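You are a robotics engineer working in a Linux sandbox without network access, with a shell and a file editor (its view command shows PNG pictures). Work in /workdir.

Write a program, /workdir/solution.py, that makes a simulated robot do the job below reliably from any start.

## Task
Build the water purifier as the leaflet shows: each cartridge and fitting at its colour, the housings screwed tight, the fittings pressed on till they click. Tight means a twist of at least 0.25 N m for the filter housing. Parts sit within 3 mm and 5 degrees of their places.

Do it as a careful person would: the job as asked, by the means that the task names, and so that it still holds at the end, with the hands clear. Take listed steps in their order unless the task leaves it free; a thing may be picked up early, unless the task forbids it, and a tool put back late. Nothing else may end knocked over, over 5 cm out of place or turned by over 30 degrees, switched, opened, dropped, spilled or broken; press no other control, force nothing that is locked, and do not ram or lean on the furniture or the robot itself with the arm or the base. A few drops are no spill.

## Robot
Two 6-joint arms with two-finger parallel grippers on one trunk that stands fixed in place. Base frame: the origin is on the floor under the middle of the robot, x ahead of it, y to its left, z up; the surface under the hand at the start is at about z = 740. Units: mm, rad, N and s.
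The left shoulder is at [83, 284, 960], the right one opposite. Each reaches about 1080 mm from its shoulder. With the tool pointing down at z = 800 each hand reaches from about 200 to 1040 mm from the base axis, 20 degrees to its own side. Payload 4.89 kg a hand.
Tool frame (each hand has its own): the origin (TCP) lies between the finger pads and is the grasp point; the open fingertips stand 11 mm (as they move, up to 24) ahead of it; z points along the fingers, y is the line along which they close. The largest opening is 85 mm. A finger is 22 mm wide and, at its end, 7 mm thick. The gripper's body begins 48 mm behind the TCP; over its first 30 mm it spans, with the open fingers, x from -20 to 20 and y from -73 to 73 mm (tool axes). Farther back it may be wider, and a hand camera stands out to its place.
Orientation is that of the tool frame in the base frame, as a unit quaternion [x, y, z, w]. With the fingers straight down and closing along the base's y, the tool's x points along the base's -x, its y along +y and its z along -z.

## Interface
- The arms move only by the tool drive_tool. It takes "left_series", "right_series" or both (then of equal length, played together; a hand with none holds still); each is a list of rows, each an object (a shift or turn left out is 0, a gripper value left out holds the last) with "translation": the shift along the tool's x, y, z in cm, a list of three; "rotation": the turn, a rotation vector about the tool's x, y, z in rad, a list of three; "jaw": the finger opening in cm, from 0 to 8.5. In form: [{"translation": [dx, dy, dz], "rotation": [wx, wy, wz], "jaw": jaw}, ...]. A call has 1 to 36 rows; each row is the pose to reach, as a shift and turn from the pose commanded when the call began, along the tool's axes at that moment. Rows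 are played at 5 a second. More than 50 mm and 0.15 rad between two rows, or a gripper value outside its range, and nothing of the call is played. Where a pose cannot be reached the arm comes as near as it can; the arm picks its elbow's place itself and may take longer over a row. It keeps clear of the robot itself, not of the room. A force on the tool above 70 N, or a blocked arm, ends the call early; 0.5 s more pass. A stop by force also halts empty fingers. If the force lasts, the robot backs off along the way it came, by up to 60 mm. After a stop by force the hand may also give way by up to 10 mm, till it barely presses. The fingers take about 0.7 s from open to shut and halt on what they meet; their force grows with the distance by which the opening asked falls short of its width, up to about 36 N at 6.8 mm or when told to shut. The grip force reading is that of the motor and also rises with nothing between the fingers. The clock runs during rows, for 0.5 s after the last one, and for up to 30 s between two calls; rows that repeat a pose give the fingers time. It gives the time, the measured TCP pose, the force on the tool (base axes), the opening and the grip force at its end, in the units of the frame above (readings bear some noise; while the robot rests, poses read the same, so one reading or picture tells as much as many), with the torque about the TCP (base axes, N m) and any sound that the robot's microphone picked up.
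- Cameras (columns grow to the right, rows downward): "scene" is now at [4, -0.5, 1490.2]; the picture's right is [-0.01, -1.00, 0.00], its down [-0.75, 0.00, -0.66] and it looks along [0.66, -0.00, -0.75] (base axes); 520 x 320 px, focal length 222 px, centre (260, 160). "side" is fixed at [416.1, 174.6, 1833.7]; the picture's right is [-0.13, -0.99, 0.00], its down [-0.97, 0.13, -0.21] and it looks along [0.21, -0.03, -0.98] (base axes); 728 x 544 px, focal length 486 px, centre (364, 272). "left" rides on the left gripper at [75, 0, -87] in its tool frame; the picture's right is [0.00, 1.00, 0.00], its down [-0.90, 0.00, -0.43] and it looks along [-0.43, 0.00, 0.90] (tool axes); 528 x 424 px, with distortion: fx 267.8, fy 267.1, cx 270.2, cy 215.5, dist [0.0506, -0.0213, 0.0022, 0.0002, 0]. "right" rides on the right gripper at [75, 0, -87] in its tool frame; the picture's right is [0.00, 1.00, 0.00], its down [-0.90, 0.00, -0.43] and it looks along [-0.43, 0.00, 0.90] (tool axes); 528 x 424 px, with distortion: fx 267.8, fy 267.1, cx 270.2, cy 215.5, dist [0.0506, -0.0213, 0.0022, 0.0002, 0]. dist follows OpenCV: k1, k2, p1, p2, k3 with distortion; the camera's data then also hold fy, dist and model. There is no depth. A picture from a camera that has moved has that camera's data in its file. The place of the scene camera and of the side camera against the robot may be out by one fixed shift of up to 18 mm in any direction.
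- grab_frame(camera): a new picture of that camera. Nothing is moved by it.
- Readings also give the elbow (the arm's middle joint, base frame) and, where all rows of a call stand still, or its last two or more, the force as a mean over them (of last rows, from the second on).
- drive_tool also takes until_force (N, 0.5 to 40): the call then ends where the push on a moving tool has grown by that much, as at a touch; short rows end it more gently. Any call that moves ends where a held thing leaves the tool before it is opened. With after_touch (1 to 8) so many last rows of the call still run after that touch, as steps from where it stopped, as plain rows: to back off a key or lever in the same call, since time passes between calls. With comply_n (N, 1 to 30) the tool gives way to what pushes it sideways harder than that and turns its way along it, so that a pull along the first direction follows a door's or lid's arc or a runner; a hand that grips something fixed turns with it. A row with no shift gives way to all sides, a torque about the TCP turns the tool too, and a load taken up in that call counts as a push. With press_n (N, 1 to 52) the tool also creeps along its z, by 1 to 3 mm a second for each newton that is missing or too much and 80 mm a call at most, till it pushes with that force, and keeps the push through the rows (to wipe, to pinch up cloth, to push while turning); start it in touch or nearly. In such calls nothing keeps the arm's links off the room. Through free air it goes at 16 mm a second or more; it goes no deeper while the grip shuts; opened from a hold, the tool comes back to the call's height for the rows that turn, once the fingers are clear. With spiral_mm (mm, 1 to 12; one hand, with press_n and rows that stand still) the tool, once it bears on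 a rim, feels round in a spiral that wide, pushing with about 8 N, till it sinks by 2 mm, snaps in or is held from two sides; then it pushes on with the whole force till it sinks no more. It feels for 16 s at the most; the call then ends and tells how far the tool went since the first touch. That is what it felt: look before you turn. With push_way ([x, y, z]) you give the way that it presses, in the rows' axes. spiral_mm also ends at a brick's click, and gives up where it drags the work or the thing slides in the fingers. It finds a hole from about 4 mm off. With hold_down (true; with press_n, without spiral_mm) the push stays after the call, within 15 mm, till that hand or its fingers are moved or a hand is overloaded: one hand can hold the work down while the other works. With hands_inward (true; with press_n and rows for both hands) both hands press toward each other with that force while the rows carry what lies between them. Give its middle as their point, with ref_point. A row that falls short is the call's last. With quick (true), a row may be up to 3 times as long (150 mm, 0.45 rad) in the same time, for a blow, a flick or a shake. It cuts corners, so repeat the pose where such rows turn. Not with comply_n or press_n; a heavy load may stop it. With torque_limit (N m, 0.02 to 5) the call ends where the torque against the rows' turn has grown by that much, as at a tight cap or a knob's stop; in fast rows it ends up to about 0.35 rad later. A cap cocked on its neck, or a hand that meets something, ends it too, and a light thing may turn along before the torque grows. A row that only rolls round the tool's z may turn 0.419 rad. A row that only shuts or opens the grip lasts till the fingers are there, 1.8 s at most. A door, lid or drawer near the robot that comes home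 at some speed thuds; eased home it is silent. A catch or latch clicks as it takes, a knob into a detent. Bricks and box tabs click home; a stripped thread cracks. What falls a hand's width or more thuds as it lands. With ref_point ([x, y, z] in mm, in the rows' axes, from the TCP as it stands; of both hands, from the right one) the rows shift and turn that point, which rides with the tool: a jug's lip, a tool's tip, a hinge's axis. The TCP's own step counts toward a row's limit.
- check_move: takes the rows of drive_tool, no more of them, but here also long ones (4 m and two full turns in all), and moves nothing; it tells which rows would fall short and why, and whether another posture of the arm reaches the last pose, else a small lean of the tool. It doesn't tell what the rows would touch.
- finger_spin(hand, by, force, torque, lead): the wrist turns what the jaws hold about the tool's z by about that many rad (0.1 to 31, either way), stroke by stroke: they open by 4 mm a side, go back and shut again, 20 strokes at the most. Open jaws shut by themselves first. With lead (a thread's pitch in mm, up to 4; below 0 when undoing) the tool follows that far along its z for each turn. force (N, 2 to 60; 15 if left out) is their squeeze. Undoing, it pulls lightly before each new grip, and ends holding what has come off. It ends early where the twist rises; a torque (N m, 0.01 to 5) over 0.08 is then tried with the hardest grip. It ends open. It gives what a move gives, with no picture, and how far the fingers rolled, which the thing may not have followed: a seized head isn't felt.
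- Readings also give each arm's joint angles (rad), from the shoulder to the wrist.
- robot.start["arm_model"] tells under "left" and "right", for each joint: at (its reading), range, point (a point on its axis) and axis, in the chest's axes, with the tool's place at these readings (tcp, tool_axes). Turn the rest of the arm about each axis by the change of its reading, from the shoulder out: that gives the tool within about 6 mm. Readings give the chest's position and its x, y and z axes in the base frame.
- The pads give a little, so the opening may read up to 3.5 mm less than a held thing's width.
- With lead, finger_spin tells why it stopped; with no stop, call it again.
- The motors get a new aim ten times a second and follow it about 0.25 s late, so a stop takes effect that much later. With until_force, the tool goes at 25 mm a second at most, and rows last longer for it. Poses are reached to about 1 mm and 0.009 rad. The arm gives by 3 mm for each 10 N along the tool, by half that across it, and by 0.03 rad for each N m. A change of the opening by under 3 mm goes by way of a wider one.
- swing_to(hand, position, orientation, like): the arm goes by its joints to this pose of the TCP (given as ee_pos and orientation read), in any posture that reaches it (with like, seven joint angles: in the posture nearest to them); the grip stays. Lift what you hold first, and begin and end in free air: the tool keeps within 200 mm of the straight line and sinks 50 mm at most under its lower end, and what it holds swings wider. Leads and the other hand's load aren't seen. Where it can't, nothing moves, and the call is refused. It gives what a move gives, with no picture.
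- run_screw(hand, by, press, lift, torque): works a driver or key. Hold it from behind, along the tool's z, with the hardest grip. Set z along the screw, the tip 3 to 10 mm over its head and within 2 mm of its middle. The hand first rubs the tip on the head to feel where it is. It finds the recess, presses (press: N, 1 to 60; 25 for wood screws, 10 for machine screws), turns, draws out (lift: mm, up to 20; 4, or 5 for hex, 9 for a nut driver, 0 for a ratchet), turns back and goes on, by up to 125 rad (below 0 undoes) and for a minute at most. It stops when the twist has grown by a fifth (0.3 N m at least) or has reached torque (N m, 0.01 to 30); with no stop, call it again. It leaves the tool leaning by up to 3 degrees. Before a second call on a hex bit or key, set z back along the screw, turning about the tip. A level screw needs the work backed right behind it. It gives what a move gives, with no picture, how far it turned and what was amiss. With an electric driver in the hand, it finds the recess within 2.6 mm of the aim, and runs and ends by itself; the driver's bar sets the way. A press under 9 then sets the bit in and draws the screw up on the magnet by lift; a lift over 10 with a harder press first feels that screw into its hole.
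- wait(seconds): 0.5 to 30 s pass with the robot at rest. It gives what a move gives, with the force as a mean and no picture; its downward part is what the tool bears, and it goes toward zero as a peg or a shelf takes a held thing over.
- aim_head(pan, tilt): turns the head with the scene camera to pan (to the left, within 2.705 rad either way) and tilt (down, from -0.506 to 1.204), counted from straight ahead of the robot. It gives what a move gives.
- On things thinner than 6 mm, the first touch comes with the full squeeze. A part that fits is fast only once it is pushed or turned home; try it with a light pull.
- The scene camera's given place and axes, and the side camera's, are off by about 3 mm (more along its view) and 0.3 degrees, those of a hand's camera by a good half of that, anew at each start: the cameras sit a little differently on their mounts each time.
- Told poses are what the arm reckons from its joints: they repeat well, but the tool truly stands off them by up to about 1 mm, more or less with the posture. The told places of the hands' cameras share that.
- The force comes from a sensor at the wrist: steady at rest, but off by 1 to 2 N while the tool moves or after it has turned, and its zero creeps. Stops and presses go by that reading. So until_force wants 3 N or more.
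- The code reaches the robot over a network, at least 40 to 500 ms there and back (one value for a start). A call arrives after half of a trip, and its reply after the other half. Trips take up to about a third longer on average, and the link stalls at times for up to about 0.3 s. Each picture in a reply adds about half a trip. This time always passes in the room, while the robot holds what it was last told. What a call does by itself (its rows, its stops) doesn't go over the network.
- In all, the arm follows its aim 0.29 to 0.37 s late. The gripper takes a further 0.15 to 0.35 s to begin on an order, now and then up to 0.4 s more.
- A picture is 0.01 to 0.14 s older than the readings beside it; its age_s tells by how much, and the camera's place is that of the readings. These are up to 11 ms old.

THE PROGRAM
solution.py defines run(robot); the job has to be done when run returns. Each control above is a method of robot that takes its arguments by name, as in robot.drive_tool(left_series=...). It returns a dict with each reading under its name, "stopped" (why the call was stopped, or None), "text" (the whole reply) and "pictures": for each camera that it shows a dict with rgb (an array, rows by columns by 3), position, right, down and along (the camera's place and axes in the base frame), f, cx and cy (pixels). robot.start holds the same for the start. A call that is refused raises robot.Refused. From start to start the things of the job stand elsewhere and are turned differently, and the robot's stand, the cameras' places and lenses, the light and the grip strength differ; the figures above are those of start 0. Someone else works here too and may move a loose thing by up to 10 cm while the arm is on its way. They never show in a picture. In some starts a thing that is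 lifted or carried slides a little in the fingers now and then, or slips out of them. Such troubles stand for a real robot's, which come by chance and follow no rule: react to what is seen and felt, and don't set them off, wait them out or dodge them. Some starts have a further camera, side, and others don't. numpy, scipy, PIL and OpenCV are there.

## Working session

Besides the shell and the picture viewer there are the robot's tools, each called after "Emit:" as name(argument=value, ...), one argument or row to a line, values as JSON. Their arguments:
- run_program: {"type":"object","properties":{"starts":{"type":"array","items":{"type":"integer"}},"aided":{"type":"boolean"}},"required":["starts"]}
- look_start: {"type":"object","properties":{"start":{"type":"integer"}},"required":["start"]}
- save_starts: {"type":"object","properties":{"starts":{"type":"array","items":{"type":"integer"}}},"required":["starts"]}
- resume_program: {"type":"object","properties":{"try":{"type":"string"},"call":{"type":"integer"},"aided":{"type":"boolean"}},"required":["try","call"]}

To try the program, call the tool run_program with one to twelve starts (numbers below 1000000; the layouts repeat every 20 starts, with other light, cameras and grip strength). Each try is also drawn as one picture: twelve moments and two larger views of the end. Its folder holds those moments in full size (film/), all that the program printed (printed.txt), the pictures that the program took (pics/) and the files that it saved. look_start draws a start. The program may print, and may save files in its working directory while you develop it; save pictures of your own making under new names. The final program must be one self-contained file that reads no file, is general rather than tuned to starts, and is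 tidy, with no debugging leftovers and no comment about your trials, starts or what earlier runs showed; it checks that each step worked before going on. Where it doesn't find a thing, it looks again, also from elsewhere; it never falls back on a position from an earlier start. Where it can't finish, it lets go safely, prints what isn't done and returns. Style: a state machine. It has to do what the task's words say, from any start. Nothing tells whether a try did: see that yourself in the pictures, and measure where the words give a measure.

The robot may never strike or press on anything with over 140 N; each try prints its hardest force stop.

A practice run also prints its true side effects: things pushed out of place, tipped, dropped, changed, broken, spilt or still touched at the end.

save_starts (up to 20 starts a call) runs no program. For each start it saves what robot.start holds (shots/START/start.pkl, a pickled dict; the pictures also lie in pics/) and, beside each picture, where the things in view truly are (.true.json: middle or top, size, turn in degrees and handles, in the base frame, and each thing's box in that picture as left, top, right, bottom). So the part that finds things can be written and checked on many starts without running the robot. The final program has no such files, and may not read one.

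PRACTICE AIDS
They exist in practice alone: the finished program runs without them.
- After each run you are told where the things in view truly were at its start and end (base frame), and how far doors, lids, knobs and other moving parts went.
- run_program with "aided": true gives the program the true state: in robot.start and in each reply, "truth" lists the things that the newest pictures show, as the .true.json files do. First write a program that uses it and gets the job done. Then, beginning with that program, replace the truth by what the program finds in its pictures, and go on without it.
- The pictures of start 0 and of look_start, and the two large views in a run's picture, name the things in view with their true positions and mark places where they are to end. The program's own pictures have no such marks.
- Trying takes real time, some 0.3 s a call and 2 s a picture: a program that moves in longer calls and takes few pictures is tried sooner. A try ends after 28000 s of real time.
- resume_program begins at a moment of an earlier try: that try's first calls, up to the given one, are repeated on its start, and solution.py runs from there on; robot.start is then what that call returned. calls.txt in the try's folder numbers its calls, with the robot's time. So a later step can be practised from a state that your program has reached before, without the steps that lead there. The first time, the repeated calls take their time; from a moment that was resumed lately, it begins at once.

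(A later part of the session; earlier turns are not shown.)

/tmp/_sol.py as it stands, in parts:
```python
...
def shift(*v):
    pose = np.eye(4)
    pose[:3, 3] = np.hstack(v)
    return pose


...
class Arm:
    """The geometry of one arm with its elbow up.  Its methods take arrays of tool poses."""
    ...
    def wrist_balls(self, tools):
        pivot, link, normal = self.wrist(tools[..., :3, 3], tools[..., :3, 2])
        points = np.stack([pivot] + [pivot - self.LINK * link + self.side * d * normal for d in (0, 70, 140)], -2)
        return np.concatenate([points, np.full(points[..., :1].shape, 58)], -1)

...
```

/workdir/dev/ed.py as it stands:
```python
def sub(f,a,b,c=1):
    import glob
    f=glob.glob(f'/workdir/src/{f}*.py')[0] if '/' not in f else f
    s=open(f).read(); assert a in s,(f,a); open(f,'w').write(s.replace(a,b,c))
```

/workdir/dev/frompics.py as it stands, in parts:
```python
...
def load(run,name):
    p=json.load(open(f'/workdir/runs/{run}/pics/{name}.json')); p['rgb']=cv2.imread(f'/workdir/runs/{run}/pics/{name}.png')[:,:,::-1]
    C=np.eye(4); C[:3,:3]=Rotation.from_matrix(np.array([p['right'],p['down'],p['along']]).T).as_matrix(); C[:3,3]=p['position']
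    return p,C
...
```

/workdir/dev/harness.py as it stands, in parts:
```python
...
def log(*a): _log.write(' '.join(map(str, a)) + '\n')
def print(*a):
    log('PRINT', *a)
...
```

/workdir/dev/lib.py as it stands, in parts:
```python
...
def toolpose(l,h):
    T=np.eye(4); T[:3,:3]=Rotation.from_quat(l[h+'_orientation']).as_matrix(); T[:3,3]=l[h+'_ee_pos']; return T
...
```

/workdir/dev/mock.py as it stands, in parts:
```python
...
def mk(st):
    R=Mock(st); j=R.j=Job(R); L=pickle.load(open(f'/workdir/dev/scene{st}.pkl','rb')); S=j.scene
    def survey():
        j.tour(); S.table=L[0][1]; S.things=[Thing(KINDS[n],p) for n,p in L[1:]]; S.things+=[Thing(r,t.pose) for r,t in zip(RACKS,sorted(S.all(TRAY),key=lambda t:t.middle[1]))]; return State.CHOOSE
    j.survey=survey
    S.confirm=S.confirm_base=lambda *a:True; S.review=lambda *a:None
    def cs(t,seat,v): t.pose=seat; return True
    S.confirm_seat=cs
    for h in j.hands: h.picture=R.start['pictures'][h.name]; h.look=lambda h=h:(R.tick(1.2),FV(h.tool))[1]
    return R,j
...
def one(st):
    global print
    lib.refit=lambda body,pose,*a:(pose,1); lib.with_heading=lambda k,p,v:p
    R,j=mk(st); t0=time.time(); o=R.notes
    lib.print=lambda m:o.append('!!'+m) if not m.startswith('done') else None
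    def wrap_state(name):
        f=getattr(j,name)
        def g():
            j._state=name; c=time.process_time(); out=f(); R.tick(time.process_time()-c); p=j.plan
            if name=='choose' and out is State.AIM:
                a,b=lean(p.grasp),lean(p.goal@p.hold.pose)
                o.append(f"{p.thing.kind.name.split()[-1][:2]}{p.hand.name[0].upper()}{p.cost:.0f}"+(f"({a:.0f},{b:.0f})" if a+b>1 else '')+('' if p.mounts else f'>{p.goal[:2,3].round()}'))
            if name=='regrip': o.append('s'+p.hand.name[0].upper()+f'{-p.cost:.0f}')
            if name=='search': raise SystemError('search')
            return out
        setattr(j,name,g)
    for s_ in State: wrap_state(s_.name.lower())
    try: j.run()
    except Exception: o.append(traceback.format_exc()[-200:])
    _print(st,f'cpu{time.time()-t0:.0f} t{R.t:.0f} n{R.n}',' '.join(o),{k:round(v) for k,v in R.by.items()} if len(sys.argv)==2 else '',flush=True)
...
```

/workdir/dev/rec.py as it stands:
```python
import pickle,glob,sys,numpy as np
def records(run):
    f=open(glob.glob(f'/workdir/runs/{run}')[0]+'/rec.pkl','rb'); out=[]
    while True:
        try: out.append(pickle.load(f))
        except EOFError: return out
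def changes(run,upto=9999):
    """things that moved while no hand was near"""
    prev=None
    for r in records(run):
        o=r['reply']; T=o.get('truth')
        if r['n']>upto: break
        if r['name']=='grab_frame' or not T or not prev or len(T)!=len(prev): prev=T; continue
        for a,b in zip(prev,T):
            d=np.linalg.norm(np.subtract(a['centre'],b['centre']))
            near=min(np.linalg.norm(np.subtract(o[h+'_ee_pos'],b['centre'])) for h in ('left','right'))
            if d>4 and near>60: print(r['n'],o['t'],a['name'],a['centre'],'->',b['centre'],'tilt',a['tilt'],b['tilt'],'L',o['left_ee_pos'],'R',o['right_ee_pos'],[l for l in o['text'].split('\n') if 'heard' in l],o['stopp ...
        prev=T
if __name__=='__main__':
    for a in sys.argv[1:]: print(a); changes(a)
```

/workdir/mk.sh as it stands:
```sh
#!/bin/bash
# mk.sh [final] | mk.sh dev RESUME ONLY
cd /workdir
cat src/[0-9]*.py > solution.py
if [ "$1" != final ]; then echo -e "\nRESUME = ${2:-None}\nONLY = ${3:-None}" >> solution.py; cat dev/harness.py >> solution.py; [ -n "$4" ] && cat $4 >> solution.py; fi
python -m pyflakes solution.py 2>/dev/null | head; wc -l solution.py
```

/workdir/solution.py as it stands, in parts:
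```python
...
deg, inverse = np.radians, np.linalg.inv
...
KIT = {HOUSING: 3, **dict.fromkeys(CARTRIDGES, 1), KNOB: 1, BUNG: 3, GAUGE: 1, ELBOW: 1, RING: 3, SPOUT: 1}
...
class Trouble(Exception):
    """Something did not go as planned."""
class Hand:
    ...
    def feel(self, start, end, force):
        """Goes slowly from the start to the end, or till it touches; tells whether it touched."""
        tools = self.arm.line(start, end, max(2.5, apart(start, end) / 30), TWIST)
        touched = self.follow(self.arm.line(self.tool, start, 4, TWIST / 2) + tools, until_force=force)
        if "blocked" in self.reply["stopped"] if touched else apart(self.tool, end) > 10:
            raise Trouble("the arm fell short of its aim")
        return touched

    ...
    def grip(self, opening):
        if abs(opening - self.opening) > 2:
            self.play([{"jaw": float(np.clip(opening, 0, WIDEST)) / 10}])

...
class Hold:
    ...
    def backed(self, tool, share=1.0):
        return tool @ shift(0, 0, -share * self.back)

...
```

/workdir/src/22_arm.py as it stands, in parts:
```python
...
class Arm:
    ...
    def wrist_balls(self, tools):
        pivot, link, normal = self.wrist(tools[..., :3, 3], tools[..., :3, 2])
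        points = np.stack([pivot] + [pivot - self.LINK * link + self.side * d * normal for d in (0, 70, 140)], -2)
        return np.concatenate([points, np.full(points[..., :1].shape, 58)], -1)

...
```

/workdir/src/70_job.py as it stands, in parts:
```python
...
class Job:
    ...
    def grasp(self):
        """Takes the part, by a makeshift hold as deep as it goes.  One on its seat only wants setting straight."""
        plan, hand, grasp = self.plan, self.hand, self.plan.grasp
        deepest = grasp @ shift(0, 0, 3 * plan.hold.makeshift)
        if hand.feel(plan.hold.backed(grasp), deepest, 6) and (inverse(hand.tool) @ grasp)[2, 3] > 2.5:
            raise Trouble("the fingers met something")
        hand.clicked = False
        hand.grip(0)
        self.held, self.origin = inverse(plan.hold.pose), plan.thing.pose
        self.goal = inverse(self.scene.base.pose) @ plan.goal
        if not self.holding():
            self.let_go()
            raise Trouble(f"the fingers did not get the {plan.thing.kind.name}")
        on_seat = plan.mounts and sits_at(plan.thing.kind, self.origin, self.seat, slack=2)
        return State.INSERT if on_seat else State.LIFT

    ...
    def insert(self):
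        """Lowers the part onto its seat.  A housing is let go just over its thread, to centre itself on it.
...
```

```bash
cd /workdir; for r in 245 246 247 248 249 250 251; do echo == $r; awk '/^FIND/{f=1} f' runs/048_start$r/log.txt | awk '/ plan /{print} /^[A-Z_]+ \[/{g=($1=="GRASP"||$1=="SET_DOWN")} g&&/ t[0-9]+ /{print} /PRINT/{print}' | cut -c1-150 | head -32; done
```

```text
== 245
    plan right spout at [ 611.  -246.6  756.7] cost 13.2 w7.0 lean 0/0 DETOUR [ 852.5 -233.6  748.7] cpu 13.4
  36 t111 r 16 {'until_force': 6} p[ 604.1 -301.7  811.3] r-0.48 F[-0.4  0.2  0.5] Tz0.01 w13.2 g0  
  37 t112 r 1 jaw0  p[ 604.  -301.6  811.3] r-0.48 F[0.  0.4 0.1] Tz0.0 w0.0 g16  
  38 t114 r 1 jaw13  p[ 604.  -301.6  811.3] r-0.48 F[-0.3  0.   0.6] Tz-0.01 w12.8 g0  
  39 t115 r 4  p[ 604.5 -300.9  843.6] r-0.48 F[-0.2  0.1 -0.2] Tz0.0 w12.8 g0  
PRINT grasp: the fingers did not get the spout
    plan right spout at [ 604.4 -243.1  751.1] cost 29.1 w11.0 lean 0/0 DETOUR [ 924.7 -410.6  749.5] cpu 18.4
  50 t155 r 19 {'until_force': 6} p[ 582.1 -299.   773.4] r0.46 F[ 0.1 -0.7  0.1] Tz-0.01 w16.8 g0  
  51 t157 r 1 jaw0  p[ 582.4 -298.8  776.2] r0.46 F[-1.2 -0.6  7.2] Tz-0.03 w0.0 g12  
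  52 t158 r 1 jaw17  p[ 582.4 -298.8  776.4] r0.46 F[-0.1 -0.7 -0.5] Tz-0.04 w16.8 g0  
  53 t160 r 4  p[ 587.9 -301.3  808.5] r0.45 F[-0.9 -0.5 -0.9] Tz-0.03 w16.8 g0  
PRINT grasp: the fingers did not get the spout
    plan right spout at [ 608.9 -245.   751.1] cost 32.2 w13.0 lean 0/0 DETOUR [ 920.9 -415.2  749.5] cpu 17.1
  64 t202 r 17 {'until_force': 6} p[ 579.1 -296.5  770.4] r-2.62 F[-0.1 -0.1  0.1] Tz0.01 w18.9 g0  
  65 t204 r 1 jaw0  p[ 579.  -296.4  770.4] r-2.62 F[0.2 0.  0.1] Tz0.03 w10.5 g21  
  71 t216 r 13 {'until_force': 6} p[ 817.4 -337.5  766.5] r-1.11 F[-0.7 -0.6  3. ] Tz0.0 w10.5 g21  
  72 t217 r 1 jaw19  p[ 817.5 -337.4  764.3] r-1.11 F[0.6 0.3 0.3] Tz-0.02 w19.5 g0  
  73 t218 r 4  p[ 817.2 -337.5  800.7] r-1.11 F[ 0.3  0.  -0.7] Tz-0.04 w19.5 g0  
    plan right spout at [ 874.6 -359.9  747.1] cost 14.2 w19 lean 30/60 DETOUR [ 587.1 -320.3  744.7] cpu 0.3
  84 t239 r 32 {'until_force': 6} p[ 894.5 -389.9  768.1] r0.08 F[ 0.1 -0.6 -0.4] Tz0.05 w31.5 g0  
  85 t240 r 1 jaw0  p[ 894.6 -390.7  768. ] r0.07 F[ 0.3 -0.9  0.4] Tz0.04 w18.9 g21  
  91 t252 r 14 {'until_force': 6} p[ 601.2 -331.1  786.2] r0.33 F[-0.7  0.9 -1.1] Tz0.03 w19.1 g20 STOP touch 
  92 t269 r 6 {'press_n': 10, 'spiral_mm': 4} p[ 605.9 -332.   778. ] r0.28 F[-0.8  0.   5.5] Tz0.05 w18.9 g21  the right: [4.5, -0.7, -7.5]
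  93 t271 r 1 jaw31  p[ 605.9 -331.9  778.1] r0.29 F[ 0.1  0.3 -0.4] Tz0.04 w31.3 g0  
  94 t273 r 7  p[ 656.5 -380.9  814.3] r0.26 F[-0.2  0.6 -0.5] Tz0.02 w31.3 g0  
    plan right spout at [ 612.7 -298.5  809.1] cost 0.8 w7.9 lean 3/0 mount [664.7 -84.4 772. ] cpu 0.1
    plan left spout at [ 607.8 -294.9  809.4] cost 4.4 w7.9 lean 4/0 mount [664.5 -86.  772. ] cpu 0.1
  124 t330 l 28 {'until_force': 6} p[ 593.2 -304.3  854.6] r1.57 F[0.3 0.1 0.5] Tz0.01 w19.9 g0  
  125 t331 l 1 jaw0  p[ 593.3 -304.4  854.7] r1.57 F[ 0.8 -0.4  0.1] Tz0.01 w8.0 g21  
PRINT done: spout
PRINT not done: a fitting has popped off again
== 246
    plan right spout at [ 703.5 -362.5  751.1] cost 18.1 w19 lean 45/45 DETOUR [ 752.  -439.3  744.7] cpu 0.3
  35 t93 r 32 {'until_force': 6} p[ 729.1 -341.8  777.4] r0.20 F[ 1.3 -0.3  0.1] Tz0.0 w30.7 g0 STOP touch 
PRINT grasp: the fingers met something
    plan right spout at [ 702.7 -362.7  751.1] cost 23.4 w19 lean 45/45 DETOUR [ 752.  -439.3  744.7] cpu 1.3
  46 t120 r 33 {'until_force': 6} p[ 736.3 -342.8  770.9] r0.19 F[0.3 0.1 0.3] Tz-0.01 w30.7 g0  
  47 t121 r 1 jaw0  p[ 736.3 -342.9  770.9] r0.19 F[0.2 0.2 0.6] Tz-0.01 w19.1 g29  
  53 t133 r 13 {'until_force': 6} p[ 742.9 -425.3  781.7] r-2.58 F[-1.  -1.2  0.7] Tz0.13 w18.8 g28 STOP touch 
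  54 t134 r 1 jaw31  p[ 741.8 -424.4  781.7] r-2.58 F[-1.2  0.2  0.3] Tz0.08 w31.7 g0  
  55 t137 r 8  p[ 696.2 -371.5  852. ] r-2.48 F[-1.2 -0.5  0.5] Tz0.12 w31.7 g0  
    plan right spout at [ 772.6 -408.8  807.6] cost 1.3 w7.9 lean 9/0 mount [ 812.6 -171.3  772. ] cpu 0.0
  66 t160 r 28 {'until_force': 6} p[ 765.  -419.   855.7] r-1.13 F[-0.4  0.   0. ] Tz0.02 w19.5 g0  
  67 t161 r 1 jaw0  p[ 764.9 -419.   855.8] r-1.13 F[-0.7  0.3  0. ] Tz0.01 w7.9 g29  
PRINT done: spout
PRINT not done: a fitting has popped off again
== 247
    plan right spout at [ 542.9 -349.9  752.2] cost 9.6 w7.0 lean 0/0 DETOUR [ 889.  -397.9  755.5] cpu 18.3
  35 t106 r 15 {'until_force': 6} p[ 536.6 -325.   785.1] r-0.34 F[-0.1 -0.1  0.2] Tz0.01 w12.9 g0  
  36 t107 r 1 jaw0  p[ 536.6 -325.   785.3] r-0.34 F[-0.4 -0.4  0.3] Tz0.0 w0.0 g25  
  37 t108 r 1 jaw13  p[ 536.6 -325.   785.3] r-0.34 F[-0.4 -0.3  0.2] Tz0.0 w12.9 g0  
  38 t110 r 3  p[ 536.4 -324.8  815.2] r-0.34 F[-0.7 -0.4 -0.1] Tz-0.03 w12.9 g0  
PRINT grasp: the fingers did not get the spout
    plan left spout at [ 543.8 -350.4  754.1] cost 10.5 w7.0 lean 0/0 DETOUR [746.    2.  758.5] cpu 18.5
    plan right spout at [ 543.9 -349.9  753.9] cost 12.7 w10.0 lean 0/0 DETOUR [ 888.7 -397.6  757.3] cpu 19.6
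  60 t196 r 14 {'until_force': 6} p[ 502.6 -336.   787.8] r-0.63 F[ 0.4 -0.1 -0.3] Tz0.01 w15.8 g0  
  61 t197 r 1 jaw0  p[ 502.6 -336.1  787.8] r-0.63 F[ 0.6 -0.1 -0.1] Tz0.01 w0.0 g29  
  62 t198 r 1 jaw16  p[ 502.6 -336.1  787.8] r-0.63 F[ 0.2 -0.1 -0.2] Tz0.01 w15.8 g0  
  63 t200 r 3  p[ 502.3 -336.   816.3] r-0.63 F[-0.3  0.1 -0.6] Tz-0.01 w15.8 g0  
PRINT grasp: the fingers did not get the spout
    plan left spout at [ 544.  -350.5  752. ] cost 13.0 w9.0 lean 0/0 DETOUR [745.6   2.2 756.1] cpu 17.6
  75 t242 l 14 {'until_force': 6} p[ 505.4 -335.6  786.6] r-1.74 F[ 0.1  0.6 -0.6] Tz0.01 w14.9 g0  
  76 t244 l 1 jaw0  p[ 505.4 -335.7  786.7] r-1.74 F[-0.1  0.6 -0.3] Tz0.0 w0.0 g29  
  77 t245 l 1 jaw15  p[ 505.4 -335.7  786.7] r-1.74 F[ 0.5  0.5 -0.7] Tz0.0 w14.9 g0  
  78 t246 l 3  p[ 505.2 -335.7  815.1] r-1.74 F[ 0.7  0.  -1.1] Tz-0.02 w14.9 g0  
PRINT grasp: the fingers did not get the spout
    plan right spout at [ 547.1 -352.8  751.1] cost 26.1 w10.0 lean 0/0 DETOUR [ 884.9 -392.8  749.5] cpu 13.1
  103 t308 r 18 {'until_force': 6} p[ 523.7 -391.9  769.2] r-0.46 F[ 0.  -0.4  0.7] Tz-0.01 w15.8 g0  
  104 t309 r 1 jaw0  p[ 523.6 -391.9  769.3] r-0.46 F[-0.6  0.1  0.7] Tz0.0 w9.6 g36  
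  110 t318 r 14 {'until_force': 6} p[ 808.9 -480.7  769.7] r-0.52 F[0.  0.6 1.8] Tz0.02 w9.2 g36 STOP touch 
  111 t319 r 1 jaw17  p[ 808.9 -480.7  769.6] r-0.52 F[0.  0.1 0. ] Tz0.0 w16.8 g0  
  112 t321 r 4  p[ 809.1 -480.6  807.1] r-0.52 F[ 0.6 -0.3 -0.9] Tz-0.03 w16.8 g0  
    plan right spout at [ 834.4 -441.1  747.3] cost 13.9 w19 lean 30/60 DETOUR [ 601.7 -439.9  744.7] cpu 0.3
  119 t334 r 32 {'until_force': 6} p[ 851.7 -405.7  768. ] r-0.58 F[ 0.3  0.1 -0.3] Tz0.01 w30.7 g0  
  120 t336 r 1 jaw0  p[ 851.6 -405.8  768.1] r-0.58 F[ 0.6  0.1 -0.3] Tz0.01 w18.8 g36  
  126 t346 r 15 {'until_force': 6} p[ 619.2 -428.3  787.3] r-0.41 F[-0.7  0.7  1.9] Tz0.1 w18.8 g36 STOP touch 
  127 t363 r 6 {'press_n': 10, 'spiral_mm': 4} p[ 620.  -422.9  786.5] r-0.39 F[-9.3  2.9  9.3] Tz0.04 w18.8 g36  the right: [0.7, 5.3, -0.6]
  128 t365 r 1 jaw31  p[ 619.8 -422.9  786.8] r-0.39 F[-1.2  0.   1.4] Tz0.02 w31.7 g0  
  129 t367 r 7  p[ 680.1 -379.7  818.4] r-0.35 F[-0.1  0.1  0.5] Tz0.02 w31.7 g0  
== 248
    plan right spout at [ 676.4 -522.8  739.5] cost 13.1 w7.0 lean 0/0 DETOUR [775.7 -25.  755.4] cpu 8.2
    plan right spout at [ 678.8 -522.5  755.9] cost 12.1 w7.0 lean 0/0 DETOUR [776.1 -24.5 755.4] cpu 9.1
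  37 t110 r 15 {'until_force': 6} p[ 689.5 -544.   785.6] r-0.96 F[-0.3 -0.2  0.5] Tz-0.01 w12.9 g0  
  38 t112 r 1 jaw0  p[ 689.5 -544.   785.5] r-0.97 F[ 0.  -0.3  0. ] Tz-0.02 w0.0 g30  
  39 t113 r 1 jaw13  p[ 689.5 -544.   785.5] r-0.97 F[-0.2 -0.7  0. ] Tz-0.02 w12.9 g0  
  40 t114 r 3  p[ 689.7 -544.1  815.3] r-0.97 F[-0.6 -0.1  0.4] Tz0.0 w12.9 g0  
PRINT grasp: the fingers did not get the spout
    plan right spout at [ 676.7 -519.9  751.1] cost 14.5 w19 lean 30/60 DETOUR [ 752.7 -489.8  744.7] cpu 0.2
  51 t137 r 31 {'until_force': 6} p[ 715.4 -525.4  772.8] r-1.02 F[-0.3 -0.2  0.3] Tz0.03 w30.8 g0  
  52 t138 r 1 jaw0  p[ 715.4 -525.5  772.7] r-1.02 F[-0.2  0.   0.8] Tz0.01 w18.7 g36  
  58 t150 r 13 {'until_force': 6} p[ 755.5 -508.2  780.8] r0.69 F[0.4 0.  1.4] Tz-0.04 w18.7 g37 STOP touch 
  59 t151 r 1 jaw31  p[ 754.6 -508.2  780.9] r0.69 F[0.  0.  0.1] Tz-0.01 w31.6 g0  
  60 t153 r 7  p[ 757.9 -577.6  820.6] r0.63 F[-0.2  0.2  0.2] Tz-0.04 w31.6 g0  
    plan right spout at [ 789.7 -489.5  805.9] cost 1.2 w7.9 lean 10/0 mount [ 817.9 -242.3  772. ] cpu 0.0
  71 t176 r 28 {'until_force': 6} p[ 777.5 -486.2  853.6] r-0.17 F[-0.2  0.2 -0.4] Tz0.01 w19.5 g0  
  72 t178 r 1 jaw0  p[ 777.5 -486.2  853.5] r-0.17 F[-0.8  0.   0.3] Tz0.0 w8.2 g36  
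PRINT done: spout
PRINT not done: a fitting has popped off again
== 249
    plan right spout at [ 610.9 -220.5  751.1] cost 21.2 w19 lean 30/60 DETOUR [ 695.8 -328.4  744.7] cpu 0.4
  34 t98 r 32 {'until_force': 6} p[ 649.8 -222.9  775. ] r1.05 F[-0.2 -0.5  1.6] Tz0.05 w30.8 g0  
  35 t100 r 1 jaw0  p[ 649.6 -222.9  774.8] r1.04 F[ 0.1 -0.1 -0.2] Tz0.01 w19.2 g29  
  41 t114 r 14 {'until_force': 6} p[ 679.6 -341.2  779.4] r2.24 F[0.2 0.6 0.8] Tz-0.11 w18.8 g30 STOP touch 
  42 t115 r 1 jaw31  p[ 679.6 -341.2  779.5] r2.24 F[-0.5  0.6 -0.1] Tz-0.09 w31.6 g0  
  43 t118 r 7  p[ 627.4 -387.2  815.5] r1.99 F[-0.3  0.4  0. ] Tz-0.08 w31.6 g0  
    plan right spout at [ 668.7 -305.3  807.1] cost 1.3 w7.9 lean 9/0 mount [532.9  44.  772. ] cpu 0.1
  54 t147 r 28 {'until_force': 6} p[ 679.1 -314.6  853.9] r-2.45 F[-0.9 -0.4  0.1] Tz0.03 w19.6 g0  
  55 t149 r 1 jaw0  p[ 678.9 -314.8  854. ] r-2.45 F[-1.4 -1.1  0.3] Tz0.01 w8.0 g30  
PRINT done: spout
PRINT not done: a fitting has popped off again
== 250
    plan right spout at [ 560.  -466.7  751.1] cost 14.8 w19 lean 30/60 DETOUR [ 638.9 -508.2  744.7] cpu 0.3
  35 t96 r 32 {'until_force': 6} p[ 597.2 -450.1  772. ] r0.01 F[0.5 0.  0.1] Tz-0.01 w30.7 g0  
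  36 t97 r 1 jaw0  p[ 597.  -450.1  772. ] r0.01 F[0.4 0.  0.6] Tz-0.03 w18.7 g36  
  42 t110 r 14 {'until_force': 6} p[ 627.8 -493.9  779.2] r-2.85 F[ 0.7 -0.4  0.5] Tz-0.08 w18.7 g36 STOP touch the right forearm leant on something, 
  43 t111 r 1 jaw31  p[ 627.8 -493.9  779.2] r-2.85 F[ 0.2  0.  -0.2] Tz-0.03 w31.7 g0  
  44 t113 r 7  p[ 579.  -441.4  816.4] r-2.76 F[ 0.5 -0.2  0.2] Tz-0.04 w31.7 g0  
    plan right spout at [ 661.6 -481.1  804.2] cost 0.8 w7.9 lean 8/0 mount [ 524.4 -130.7  772. ] cpu 0.0
  55 t138 r 28 {'until_force': 6} p[ 653.3 -492.3  853.7] r-1.17 F[ 0.4  0.6 -0.1] Tz0.0 w19.5 g0  
  56 t139 r 1 jaw0  p[ 653.2 -492.3  853.9] r-1.17 F[ 0.5  0.4 -0.1] Tz-0.01 w8.1 g36  
PRINT done: spout
PRINT not done: a fitting has popped off again
== 251
    plan right spout at [ 526.3 -317.   751.1] cost 14.5 w19 lean 30/60 DETOUR [ 599.5 -289.3  744.7] cpu 0.6
  37 t100 r 32 {'until_force': 6} p[ 564.7 -321.8  772.6] r-0.76 F[-0.3  0.7  0. ] Tz-0.05 w31.6 g0  
  38 t101 r 1 jaw0  p[ 564.7 -321.8  772.7] r-0.76 F[-0.1  0.5  0.3] Tz-0.03 w18.9 g37  
  44 t112 r 13 {'until_force': 6} p[ 614.9 -300.8  790.2] r0.32 F[0.  0.1 0.9] Tz0.0 w18.9 g38 STOP touch 
  45 t118 r 6 {'press_n': 10, 'spiral_mm': 4} p[ 618.1 -302.4  778.5] r0.29 F[-0.2  0.4  0.5] Tz0.03 w18.9 g38 STOP sank the right: [3.1, -1.5, -11.7]
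  46 t120 r 1 jaw31  p[ 618.1 -302.4  778.5] r0.29 F[-0.3  0.4 -0.2] Tz0.01 w31.6 g0  
  47 t122 r 7  p[ 670.7 -352.8  810.5] r0.27 F[-0.5  0.9 -0.1] Tz0.04 w31.6 g0  
    plan right spout at [ 627.3 -267.9  808.1] cost 0.8 w7.9 lean 4/0 mount [698.4  14.1 772. ] cpu 0.1
  58 t144 r 28 {'until_force': 6} p[ 612.1 -280.6  854. ] r-0.70 F[-0.4  0.4  0.1] Tz0.0 w19.6 g0  
  59 t145 r 1 jaw0  p[ 612.2 -280.6  854. ] r-0.70 F[-0.4  0.2  0. ] Tz0.01 w8.1 g38  
PRINT done: spout
PRINT not done: a fitting has popped off again
```

```bash
cd /workdir; python - <<'E'
import sys,glob; sys.path.insert(0,'dev')
from rec import *
import numpy as np
for run in sorted(glob.glob('runs/0[234]*')):
    import os
    if not os.path.exists(run+'/log.txt'): continue
    t=open(run+'/log.txt').read()
    L=[l for l in t.split('\n') if 'leant' in l or 'struck' in l]
    if L: print(run,len(L),L[0][:330])
E
grep -n "leant" -B22 runs/048_start250/log.txt | grep " t[0-9]* " | cut -c1-330
```

```text
runs/026_start85 2   372 t908 r 36 {'until_force': 6} p[ 743.2 -223.   798.3] r0.11 F[ 1.6 -0.7  0.6] Tz0.06 w34.3 g22  the right forearm leant on something, up to 45 N|hardest press of base, trunk or arm so far: 42 N
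runs/048_start250 1   42 t110 r 14 {'until_force': 6} p[ 627.8 -493.9  779.2] r-2.85 F[ 0.7 -0.4  0.5] Tz-0.08 w18.7 g36 STOP touch the right forearm leant on something, up to 27 N
97-  35 t96 r 32 {'until_force': 6} p[ 597.2 -450.1  772. ] r0.01 F[0.5 0.  0.1] Tz-0.01 w30.7 g0  
98-  36 t97 r 1 jaw0  p[ 597.  -450.1  772. ] r0.01 F[0.4 0.  0.6] Tz-0.03 w18.7 g36  
101-  37 t98 r 4  p[ 596.8 -450.   806.8] r0.01 F[ 0.5  0.  -0.8] Tz0.0 w18.7 g36  
104-  38 t104 r 24  p[ 627.6 -493.2  830.2] r-2.82 F[ 0.9 -0.6 -1. ] Tz0.01 w18.7 g36  
108-  40 t106 r 2  p[ 627.6 -493.1  805.5] r-2.82 F[ 0.2 -0.7 -1.2] Tz0.08 w18.7 g36  
115:  42 t110 r 14 {'until_force': 6} p[ 627.8 -493.9  779.2] r-2.85 F[ 0.7 -0.4  0.5] Tz-0.08 w18.7 g36 STOP touch the right forearm leant on something, up to 27 N
```

```bash
cd /workdir; ls runs/048_start250/film; python - <<'E'
import sys; sys.path.insert(0,'dev')
from rec import *
from lib import *
st=pickle.load(open('shots/300/start.pkl','rb'))
for run,n in(('048_start250',42),('026_start85',372)):
    r=[q for q in records(run) if q['n']==n][0]['reply']
    T=toolpose(r,'right'); arm=Arm(np.add(r['chest position'],st['arm_model']['right']['point'][0]))
    print(T[:3,3],T[:3,2],'elbow',r['right_elbow'],r['right_joint angles']); print(arm.wrist_balls(T))
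E
```

```text
00_0s.png
01_11s.png
02_44s.png
03_62s.png
04_76s.png
05_84s.png
06_104s.png
07_110s.png
08_126s.png
09_145s.png
10_154s.png
11_166s.png
[ 627.8 -493.9  779.2] [ 0.61 -0.65 -0.45] elbow [409.8, -456.0, 1197.8] [-0.122, 0.976, 0.0, 2.166, 4.124, 2.178, -2.852]
[[ 480.63 -336.43  889.25   58.  ]
 [ 425.58 -329.73  806.03   58.  ]
 [ 417.12 -399.21  806.03   58.  ]
 [ 408.65 -468.7   806.03   58.  ]]
[ 743.2 -223.   798.3] [ 0.66 -0.04 -0.75] elbow [351.0, -373.0, 1266.0] [0.136, 0.766, 0.0, 1.908, 3.381, 1.7, 0.108]
[[ 584.69 -213.32  980.91   58.  ]
 [ 509.3  -223.59  916.01   58.  ]
 [ 518.75 -292.95  916.01   58.  ]
 [ 528.2  -362.31  916.01   58.  ]]
```

View /workdir/runs/048_start250/film/07_110s.png

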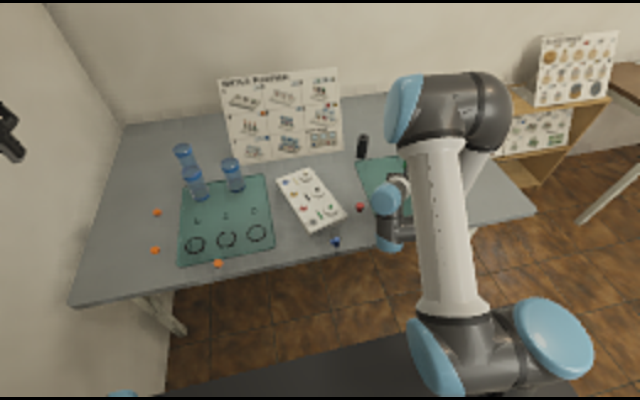

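```bash
cd /workdir; grep -n "shows_through\|in_sight" dev/mock.py; sed -i 's/    lib.refit=lambda body,pose,\*a:(pose,1);/    lib.shows_through=lambda *a:True; lib.refit=lambda body,pose,*a:(pose,1);/' dev/mock.py; sed -i "s/    j.survey=survey/    j.survey=survey; j.inspect=lambda: setattr(j,'doubtful',False) or State.CHOOSE/" dev/mock.py; cd dev; time python mock.py > /tmp/mock_before.txt; sort -n /tmp/mock_before.txt | cut -c1-260
```

```text
21 cpu22 t859 n290 riL4 riL4 riL4 caR0 caR0 caR0 buR4 buL4 buL6 hoL0 sL5 !!the housing bears 0.60 N m hoL0 sL5 !!the housing bears 0.60 N m hoL0 sL5 !!the housing bears 0.60 N m knL20(45,45)>[508.  90.] knL8(45,45) gaL1 spL3(10,10) elL2(10,10) 
22 cpu14 t810 n278 riR4 riR4 riR4 caR0 caR0 caR3(10,10) buR4 buR4 buR8(10,10) hoR0 sR5 !!the housing bears 0.60 N m hoR3(10,10) sR5 !!the housing bears 0.60 N m hoL6(30,30) sR5 !!the housing bears 0.60 N m knR3 gaR0 spR4 elR3 
23 cpu13 t830 n284 riL3 riR4 riR4 caR0 caR0 caR0 buR4 buL5 buR7 hoR0 sR5 !!the housing bears 0.60 N m hoR1 sR5 !!the housing bears 0.60 N m hoL4(20,20) sR5 !!the housing bears 0.60 N m knR0 gaR0 spR4 elR3 
24 cpu10 t820 n282 riL4 riL4 riL4 caR0 caR0 caR0 buR4 buL4 buL5 hoL0 sL5 !!the housing bears 0.60 N m hoL0 sL5 !!the housing bears 0.60 N m hoL0 sL5 !!the housing bears 0.60 N m knL0 gaR1 spL1 elL2 
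25 cpu15 t848 n290 riL4 riL4 riL4 caR0 caR0 caR0 buR4 buR4 buR4 hoR0 sR5 !!the housing bears 0.60 N m hoL0 sL5 !!the housing bears 0.60 N m hoL0 sL5 !!the housing bears 0.60 N m knL1 gaR10(20,45)>[ 892. -440.] gaR0 spL3(10,10) elR2 
26 cpu11 t827 n284 riL4 riL4 riR4 caR0 caR0 caR0 buR4 buL4 buL9(10,10) hoL0 sL5 !!the housing bears 0.60 N m hoL0 sL5 !!the housing bears 0.60 N m hoL4(20,20) sR5 !!the housing bears 0.60 N m knR1 gaR2 spR2 elR2 
27 cpu24 t861 n289 riL4 riL4 riL4 caR0 caR0 caR0 buL4 buL6 buL16(45,45)>[436.   4.] buL4 hoL0 sL5 !!the housing bears 0.60 N m hoL0 sL5 !!the housing bears 0.60 N m hoL0 sL5 !!the housing bears 0.60 N m knR2(10,10) gaR1 spR1 elR4 
28 cpu21 t881 n297 riL4 riR4 riR4 caR0 caR0 caR2(10,10) buR4 buL5 buL8>[748. -56.] buR4 hoR0 sR5 !!the housing bears 0.60 N m hoL2(10,10) sR5 !!the housing bears 0.60 N m hoL6(30,30) sR5 !!the housing bears 0.60 N m knR2 gaR1 spR1 elR2 
29 cpu15 t813 n277 riL4 riL4 riL4 caR1 caR0 caR0 buL4 buL4 buL5 hoL0 sL5 !!the housing bears 0.60 N m hoL0 sL5 !!the housing bears 0.60 N m hoL0 sL5 !!the housing bears 0.60 N m knL2(10,10) gaR3 spR5 elR2 
30 cpu14 t829 n282 riR4 riR3 riR4 caR0 caR0 caR0 buR4 buL4 buL6 hoR1 sR5 !!the housing bears 0.60 N m hoL1 sL5 !!the housing bears 0.60 N m hoL0 sL5 !!the housing bears 0.60 N m knL1 gaR2 spR1 elR2 
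31 cpu28 t836 n281 riL4 riL4 riL4 caR0 caR0 caR0 buL4 buL7(10,10) buL9(10,10) hoL0 sL5 !!the housing bears 0.60 N m hoL0 sL5 !!the housing bears 0.60 N m hoL0 sL5 !!the housing bears 0.60 N m knL0 gaL1 spL2 elL2 
32 cpu27 t868 n294 riL4 riR4 riR4 caR0 caR0 caR0 buR4 buR4 buL9>[628.   4.] buR4 hoL1 sL5 !!the housing bears 0.60 N m hoL2(10,10) sR4 !!the housing bears 0.60 N m hoR2(10,10) sR5 !!the housing bears 0.60 N m knR0 gaR1 spR4 elR3 
33 cpu16 t829 n281 riL4 riL4 riL4 caR0 caR0 caR0 buR4 buL4 buL5 hoR0 sR5 !!the housing bears 0.60 N m hoR0 sR5 !!the housing bears 0.60 N m hoR0 sR5 !!the housing bears 0.60 N m knL1 gaR1 spR1 elR3(10,10) 
34 cpu77 t946 n301 riL4 riL4 riL4 caR0 caR0 caR0 buR7 buL8 buL17>[412. 114.] buR15(45,45)>[412.  88.] buR4 hoL0 sL5 !!the housing bears 0.60 N m hoL0 sL5 !!the housing bears 0.60 N m hoL0 sL5 !!the housing bears 0.60 N m knL0 gaL0 spL1 elL2(10,10) 
35 cpu27 t835 n283 riL3 riL4 riL4 caR0 caR0 caR0 buR4 buR4 buL6 hoL0 sL5 !!the housing bears 0.60 N m hoL0 sL5 !!the housing bears 0.60 N m hoL0 sL5 !!the housing bears 0.60 N m knR1 gaR0 spR2 elL9(20,20) 
36 cpu15 t812 n279 riL4 riL4 riL4 caR0 caR0 caR0 buL4 buL4 buL4 hoL0 sL5 !!the housing bears 0.60 N m hoL0 sL5 !!the housing bears 0.60 N m hoL0 sL5 !!the housing bears 0.60 N m knL0 gaL1 spL2 elR2 
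37 cpu18 t819 n282 riL4 riL4 riR4 caR0 caR0 caR0 buR4 buR4 buR6 hoR0 sR5 !!the housing bears 0.60 N m hoR0 sR5 !!the housing bears 0.60 N m hoR0 sR5 !!the housing bears 0.60 N m knR0 gaR0 spR2 elL2(10,10) 
38 cpu63 t946 n300 riL4 riL4 riL4 caL0 caR0 caR0 buL5 buL5 buL16>[ 470. -104.] buL15(45,45)>[ 460. -104.] buL4 hoL0 sL5 !!the housing bears 0.60 N m hoL0 sL5 !!the housing bears 0.60 N m hoL0 sL5 !!the housing bears 0.60 N m knR4 gaR1 spR5 elR3 
39 cpu26 t975 n320 riL4 riR4 riL8>[688.  16.] riR4 caR2(10,10) caR1 caR0 buR7(10,10) buR4 buL11(10,10)>[ 604. -152.] buR4 hoL3(10,10) sL0 !!the housing bears 0.60 N m hoL4(20,20) sR4 !!the housing bears 0.60 N m hoL6(30,30) sR4 !!the housing bears 0.60 N m knR
40 cpu17 t811 n279 riL4 riL4 riL4 caR1 caR0 caR0 buR4 buR4 buL4 hoL0 sL5 !!the housing bears 0.60 N m hoL0 sL5 !!the housing bears 0.60 N m hoL0 sL5 !!the housing bears 0.60 N m knL0 gaR3(10,10) spR4 elR2 
real	4m6.207s
user	7m58.277s
sys	0m5.158s
```

```bash
cd /workdir; python - <<'E'
import sys; sys.path.insert(0,'dev')
from ed import sub
sub('22','''        points = np.stack([pivot] + [pivot - self.LINK * link + self.side * d * normal for d in (0, 70, 140)], -2)
        return np.concatenate([points, np.full(points[..., :1].shape, 58)], -1)''','''        offsets = ((0, 0), (self.LINK + 20, 0), (self.LINK, 70), (self.LINK, 140))
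        points = np.stack([pivot - along * link + self.side * across * normal for along, across in offsets], -2)
        return np.concatenate([points, np.full(points[..., :1].shape, 66)], -1)''')
sub('70','''deepest = grasp @ shift(0, 0, 3 * plan.hold.makeshift)''','''deepest = grasp @ shift(0, 0, 10 * plan.hold.makeshift)''')
E
grep -n "makeshift" src/70_job.py; cd dev; time python mock.py > /tmp/mock_after.txt; f(){ sort -n $1 | sed 's/!!the housing bears 0.60 N m //g; s/cpu[0-9]* t[0-9]* n[0-9]* //'; }; diff <(f /tmp/mock_before.txt) <(f /tmp/mock_after.txt)
```

```text
99:        return opening > 3 and (hold.makeshift or abs(opening - hold.width) < 5)
273:        """Takes the part, by a makeshift hold as deep as it goes.  One on its seat only wants setting straight."""
275:        deepest = grasp @ shift(0, 0, 10 * plan.hold.makeshift)
5c5
< 25 riL4 riL4 riL4 caR0 caR0 caR0 buR4 buR4 buR4 hoR0 sR5 hoL0 sL5 hoL0 sL5 knL1 gaR10(20,45)>[ 892. -440.] gaR0 spL3(10,10) elR2 
---
> 25 riL4 riL4 riL4 caR0 caR0 caR0 buR4 buR4 buR4 hoR0 sR5 hoL0 sL5 hoL0 sL5 knL1 gaR10(20,45)>[ 712. -500.] gaR0 spL3(10,10) elR2 
18c18
< 38 riL4 riL4 riL4 caL0 caR0 caR0 buL5 buL5 buL16>[ 470. -104.] buL15(45,45)>[ 460. -104.] buL4 hoL0 sL5 hoL0 sL5 hoL0 sL5 knR4 gaR1 spR5 elR3 
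---
> 38 riL4 riL4 riL4 caL0 caR0 caR0 buL5 buL5 buL16>[ 566. -116.] buL15(45,45)>[448. -80.] buL4 hoL0 sL5 hoL0 sL5 hoL0 sL5 knR4 gaR1 spR5 elR3 
real	3m41.559s
user	7m11.035s
sys	0m4.770s
```

```bash
cd /workdir; python - <<'E'
import sys; sys.path.insert(0,'dev')
from ed import sub
sub('70','''        deepest = grasp @ shift(0, 0, 10 * plan.hold.makeshift)
        if hand.feel(plan.hold.backed(grasp), deepest, 6) and (inverse(hand.tool) @ grasp)[2, 3] > 2.5:
            raise Trouble("the fingers met something")
        hand.clicked = False
        hand.grip(0)
        self.held, self.origin = inverse(plan.hold.pose), plan.thing.pose
''','''        deepest = grasp @ shift(0, 0, plan.hold.makeshift * plan.thing.kind.body.extent / 6)
        touched = hand.feel(plan.hold.backed(grasp), deepest, 6)
        short = (inverse(hand.tool) @ grasp)[2, 3]
        if touched and short > 2.5:
            raise Trouble("the fingers met something")
        hand.clicked = False
        hand.grip(0)
        self.held, self.origin = shift(0, 0, plan.hold.makeshift * short) @ inverse(plan.hold.pose), plan.thing.pose
''')
from lib import *
print({k.name:round(k.body.extent/6,1) for k in KIT})
E
./mk.sh final; python dev/lint.py; awk 'length>120' solution.py
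```

```text
{'filter housing': np.float64(10.7), 'sediment cartridge': np.float64(8.2), 'carbon cartridge': np.float64(8.2), 'membrane cartridge': np.float64(8.2), 'tap knob': np.float64(3.0), 'top bung': np.float64(2.5), 'pressure gauge': np.float64(3.8), 'inlet elbow': np.float64(3.8), 'sealing ring': np.float64(5.0), 'spout': np.float64(12.5)}
2211 solution.py
undefined self top
ok
```

```bash
cd /workdir; cp solution.py dev/final_v4.py
```

```text
(no output)
```

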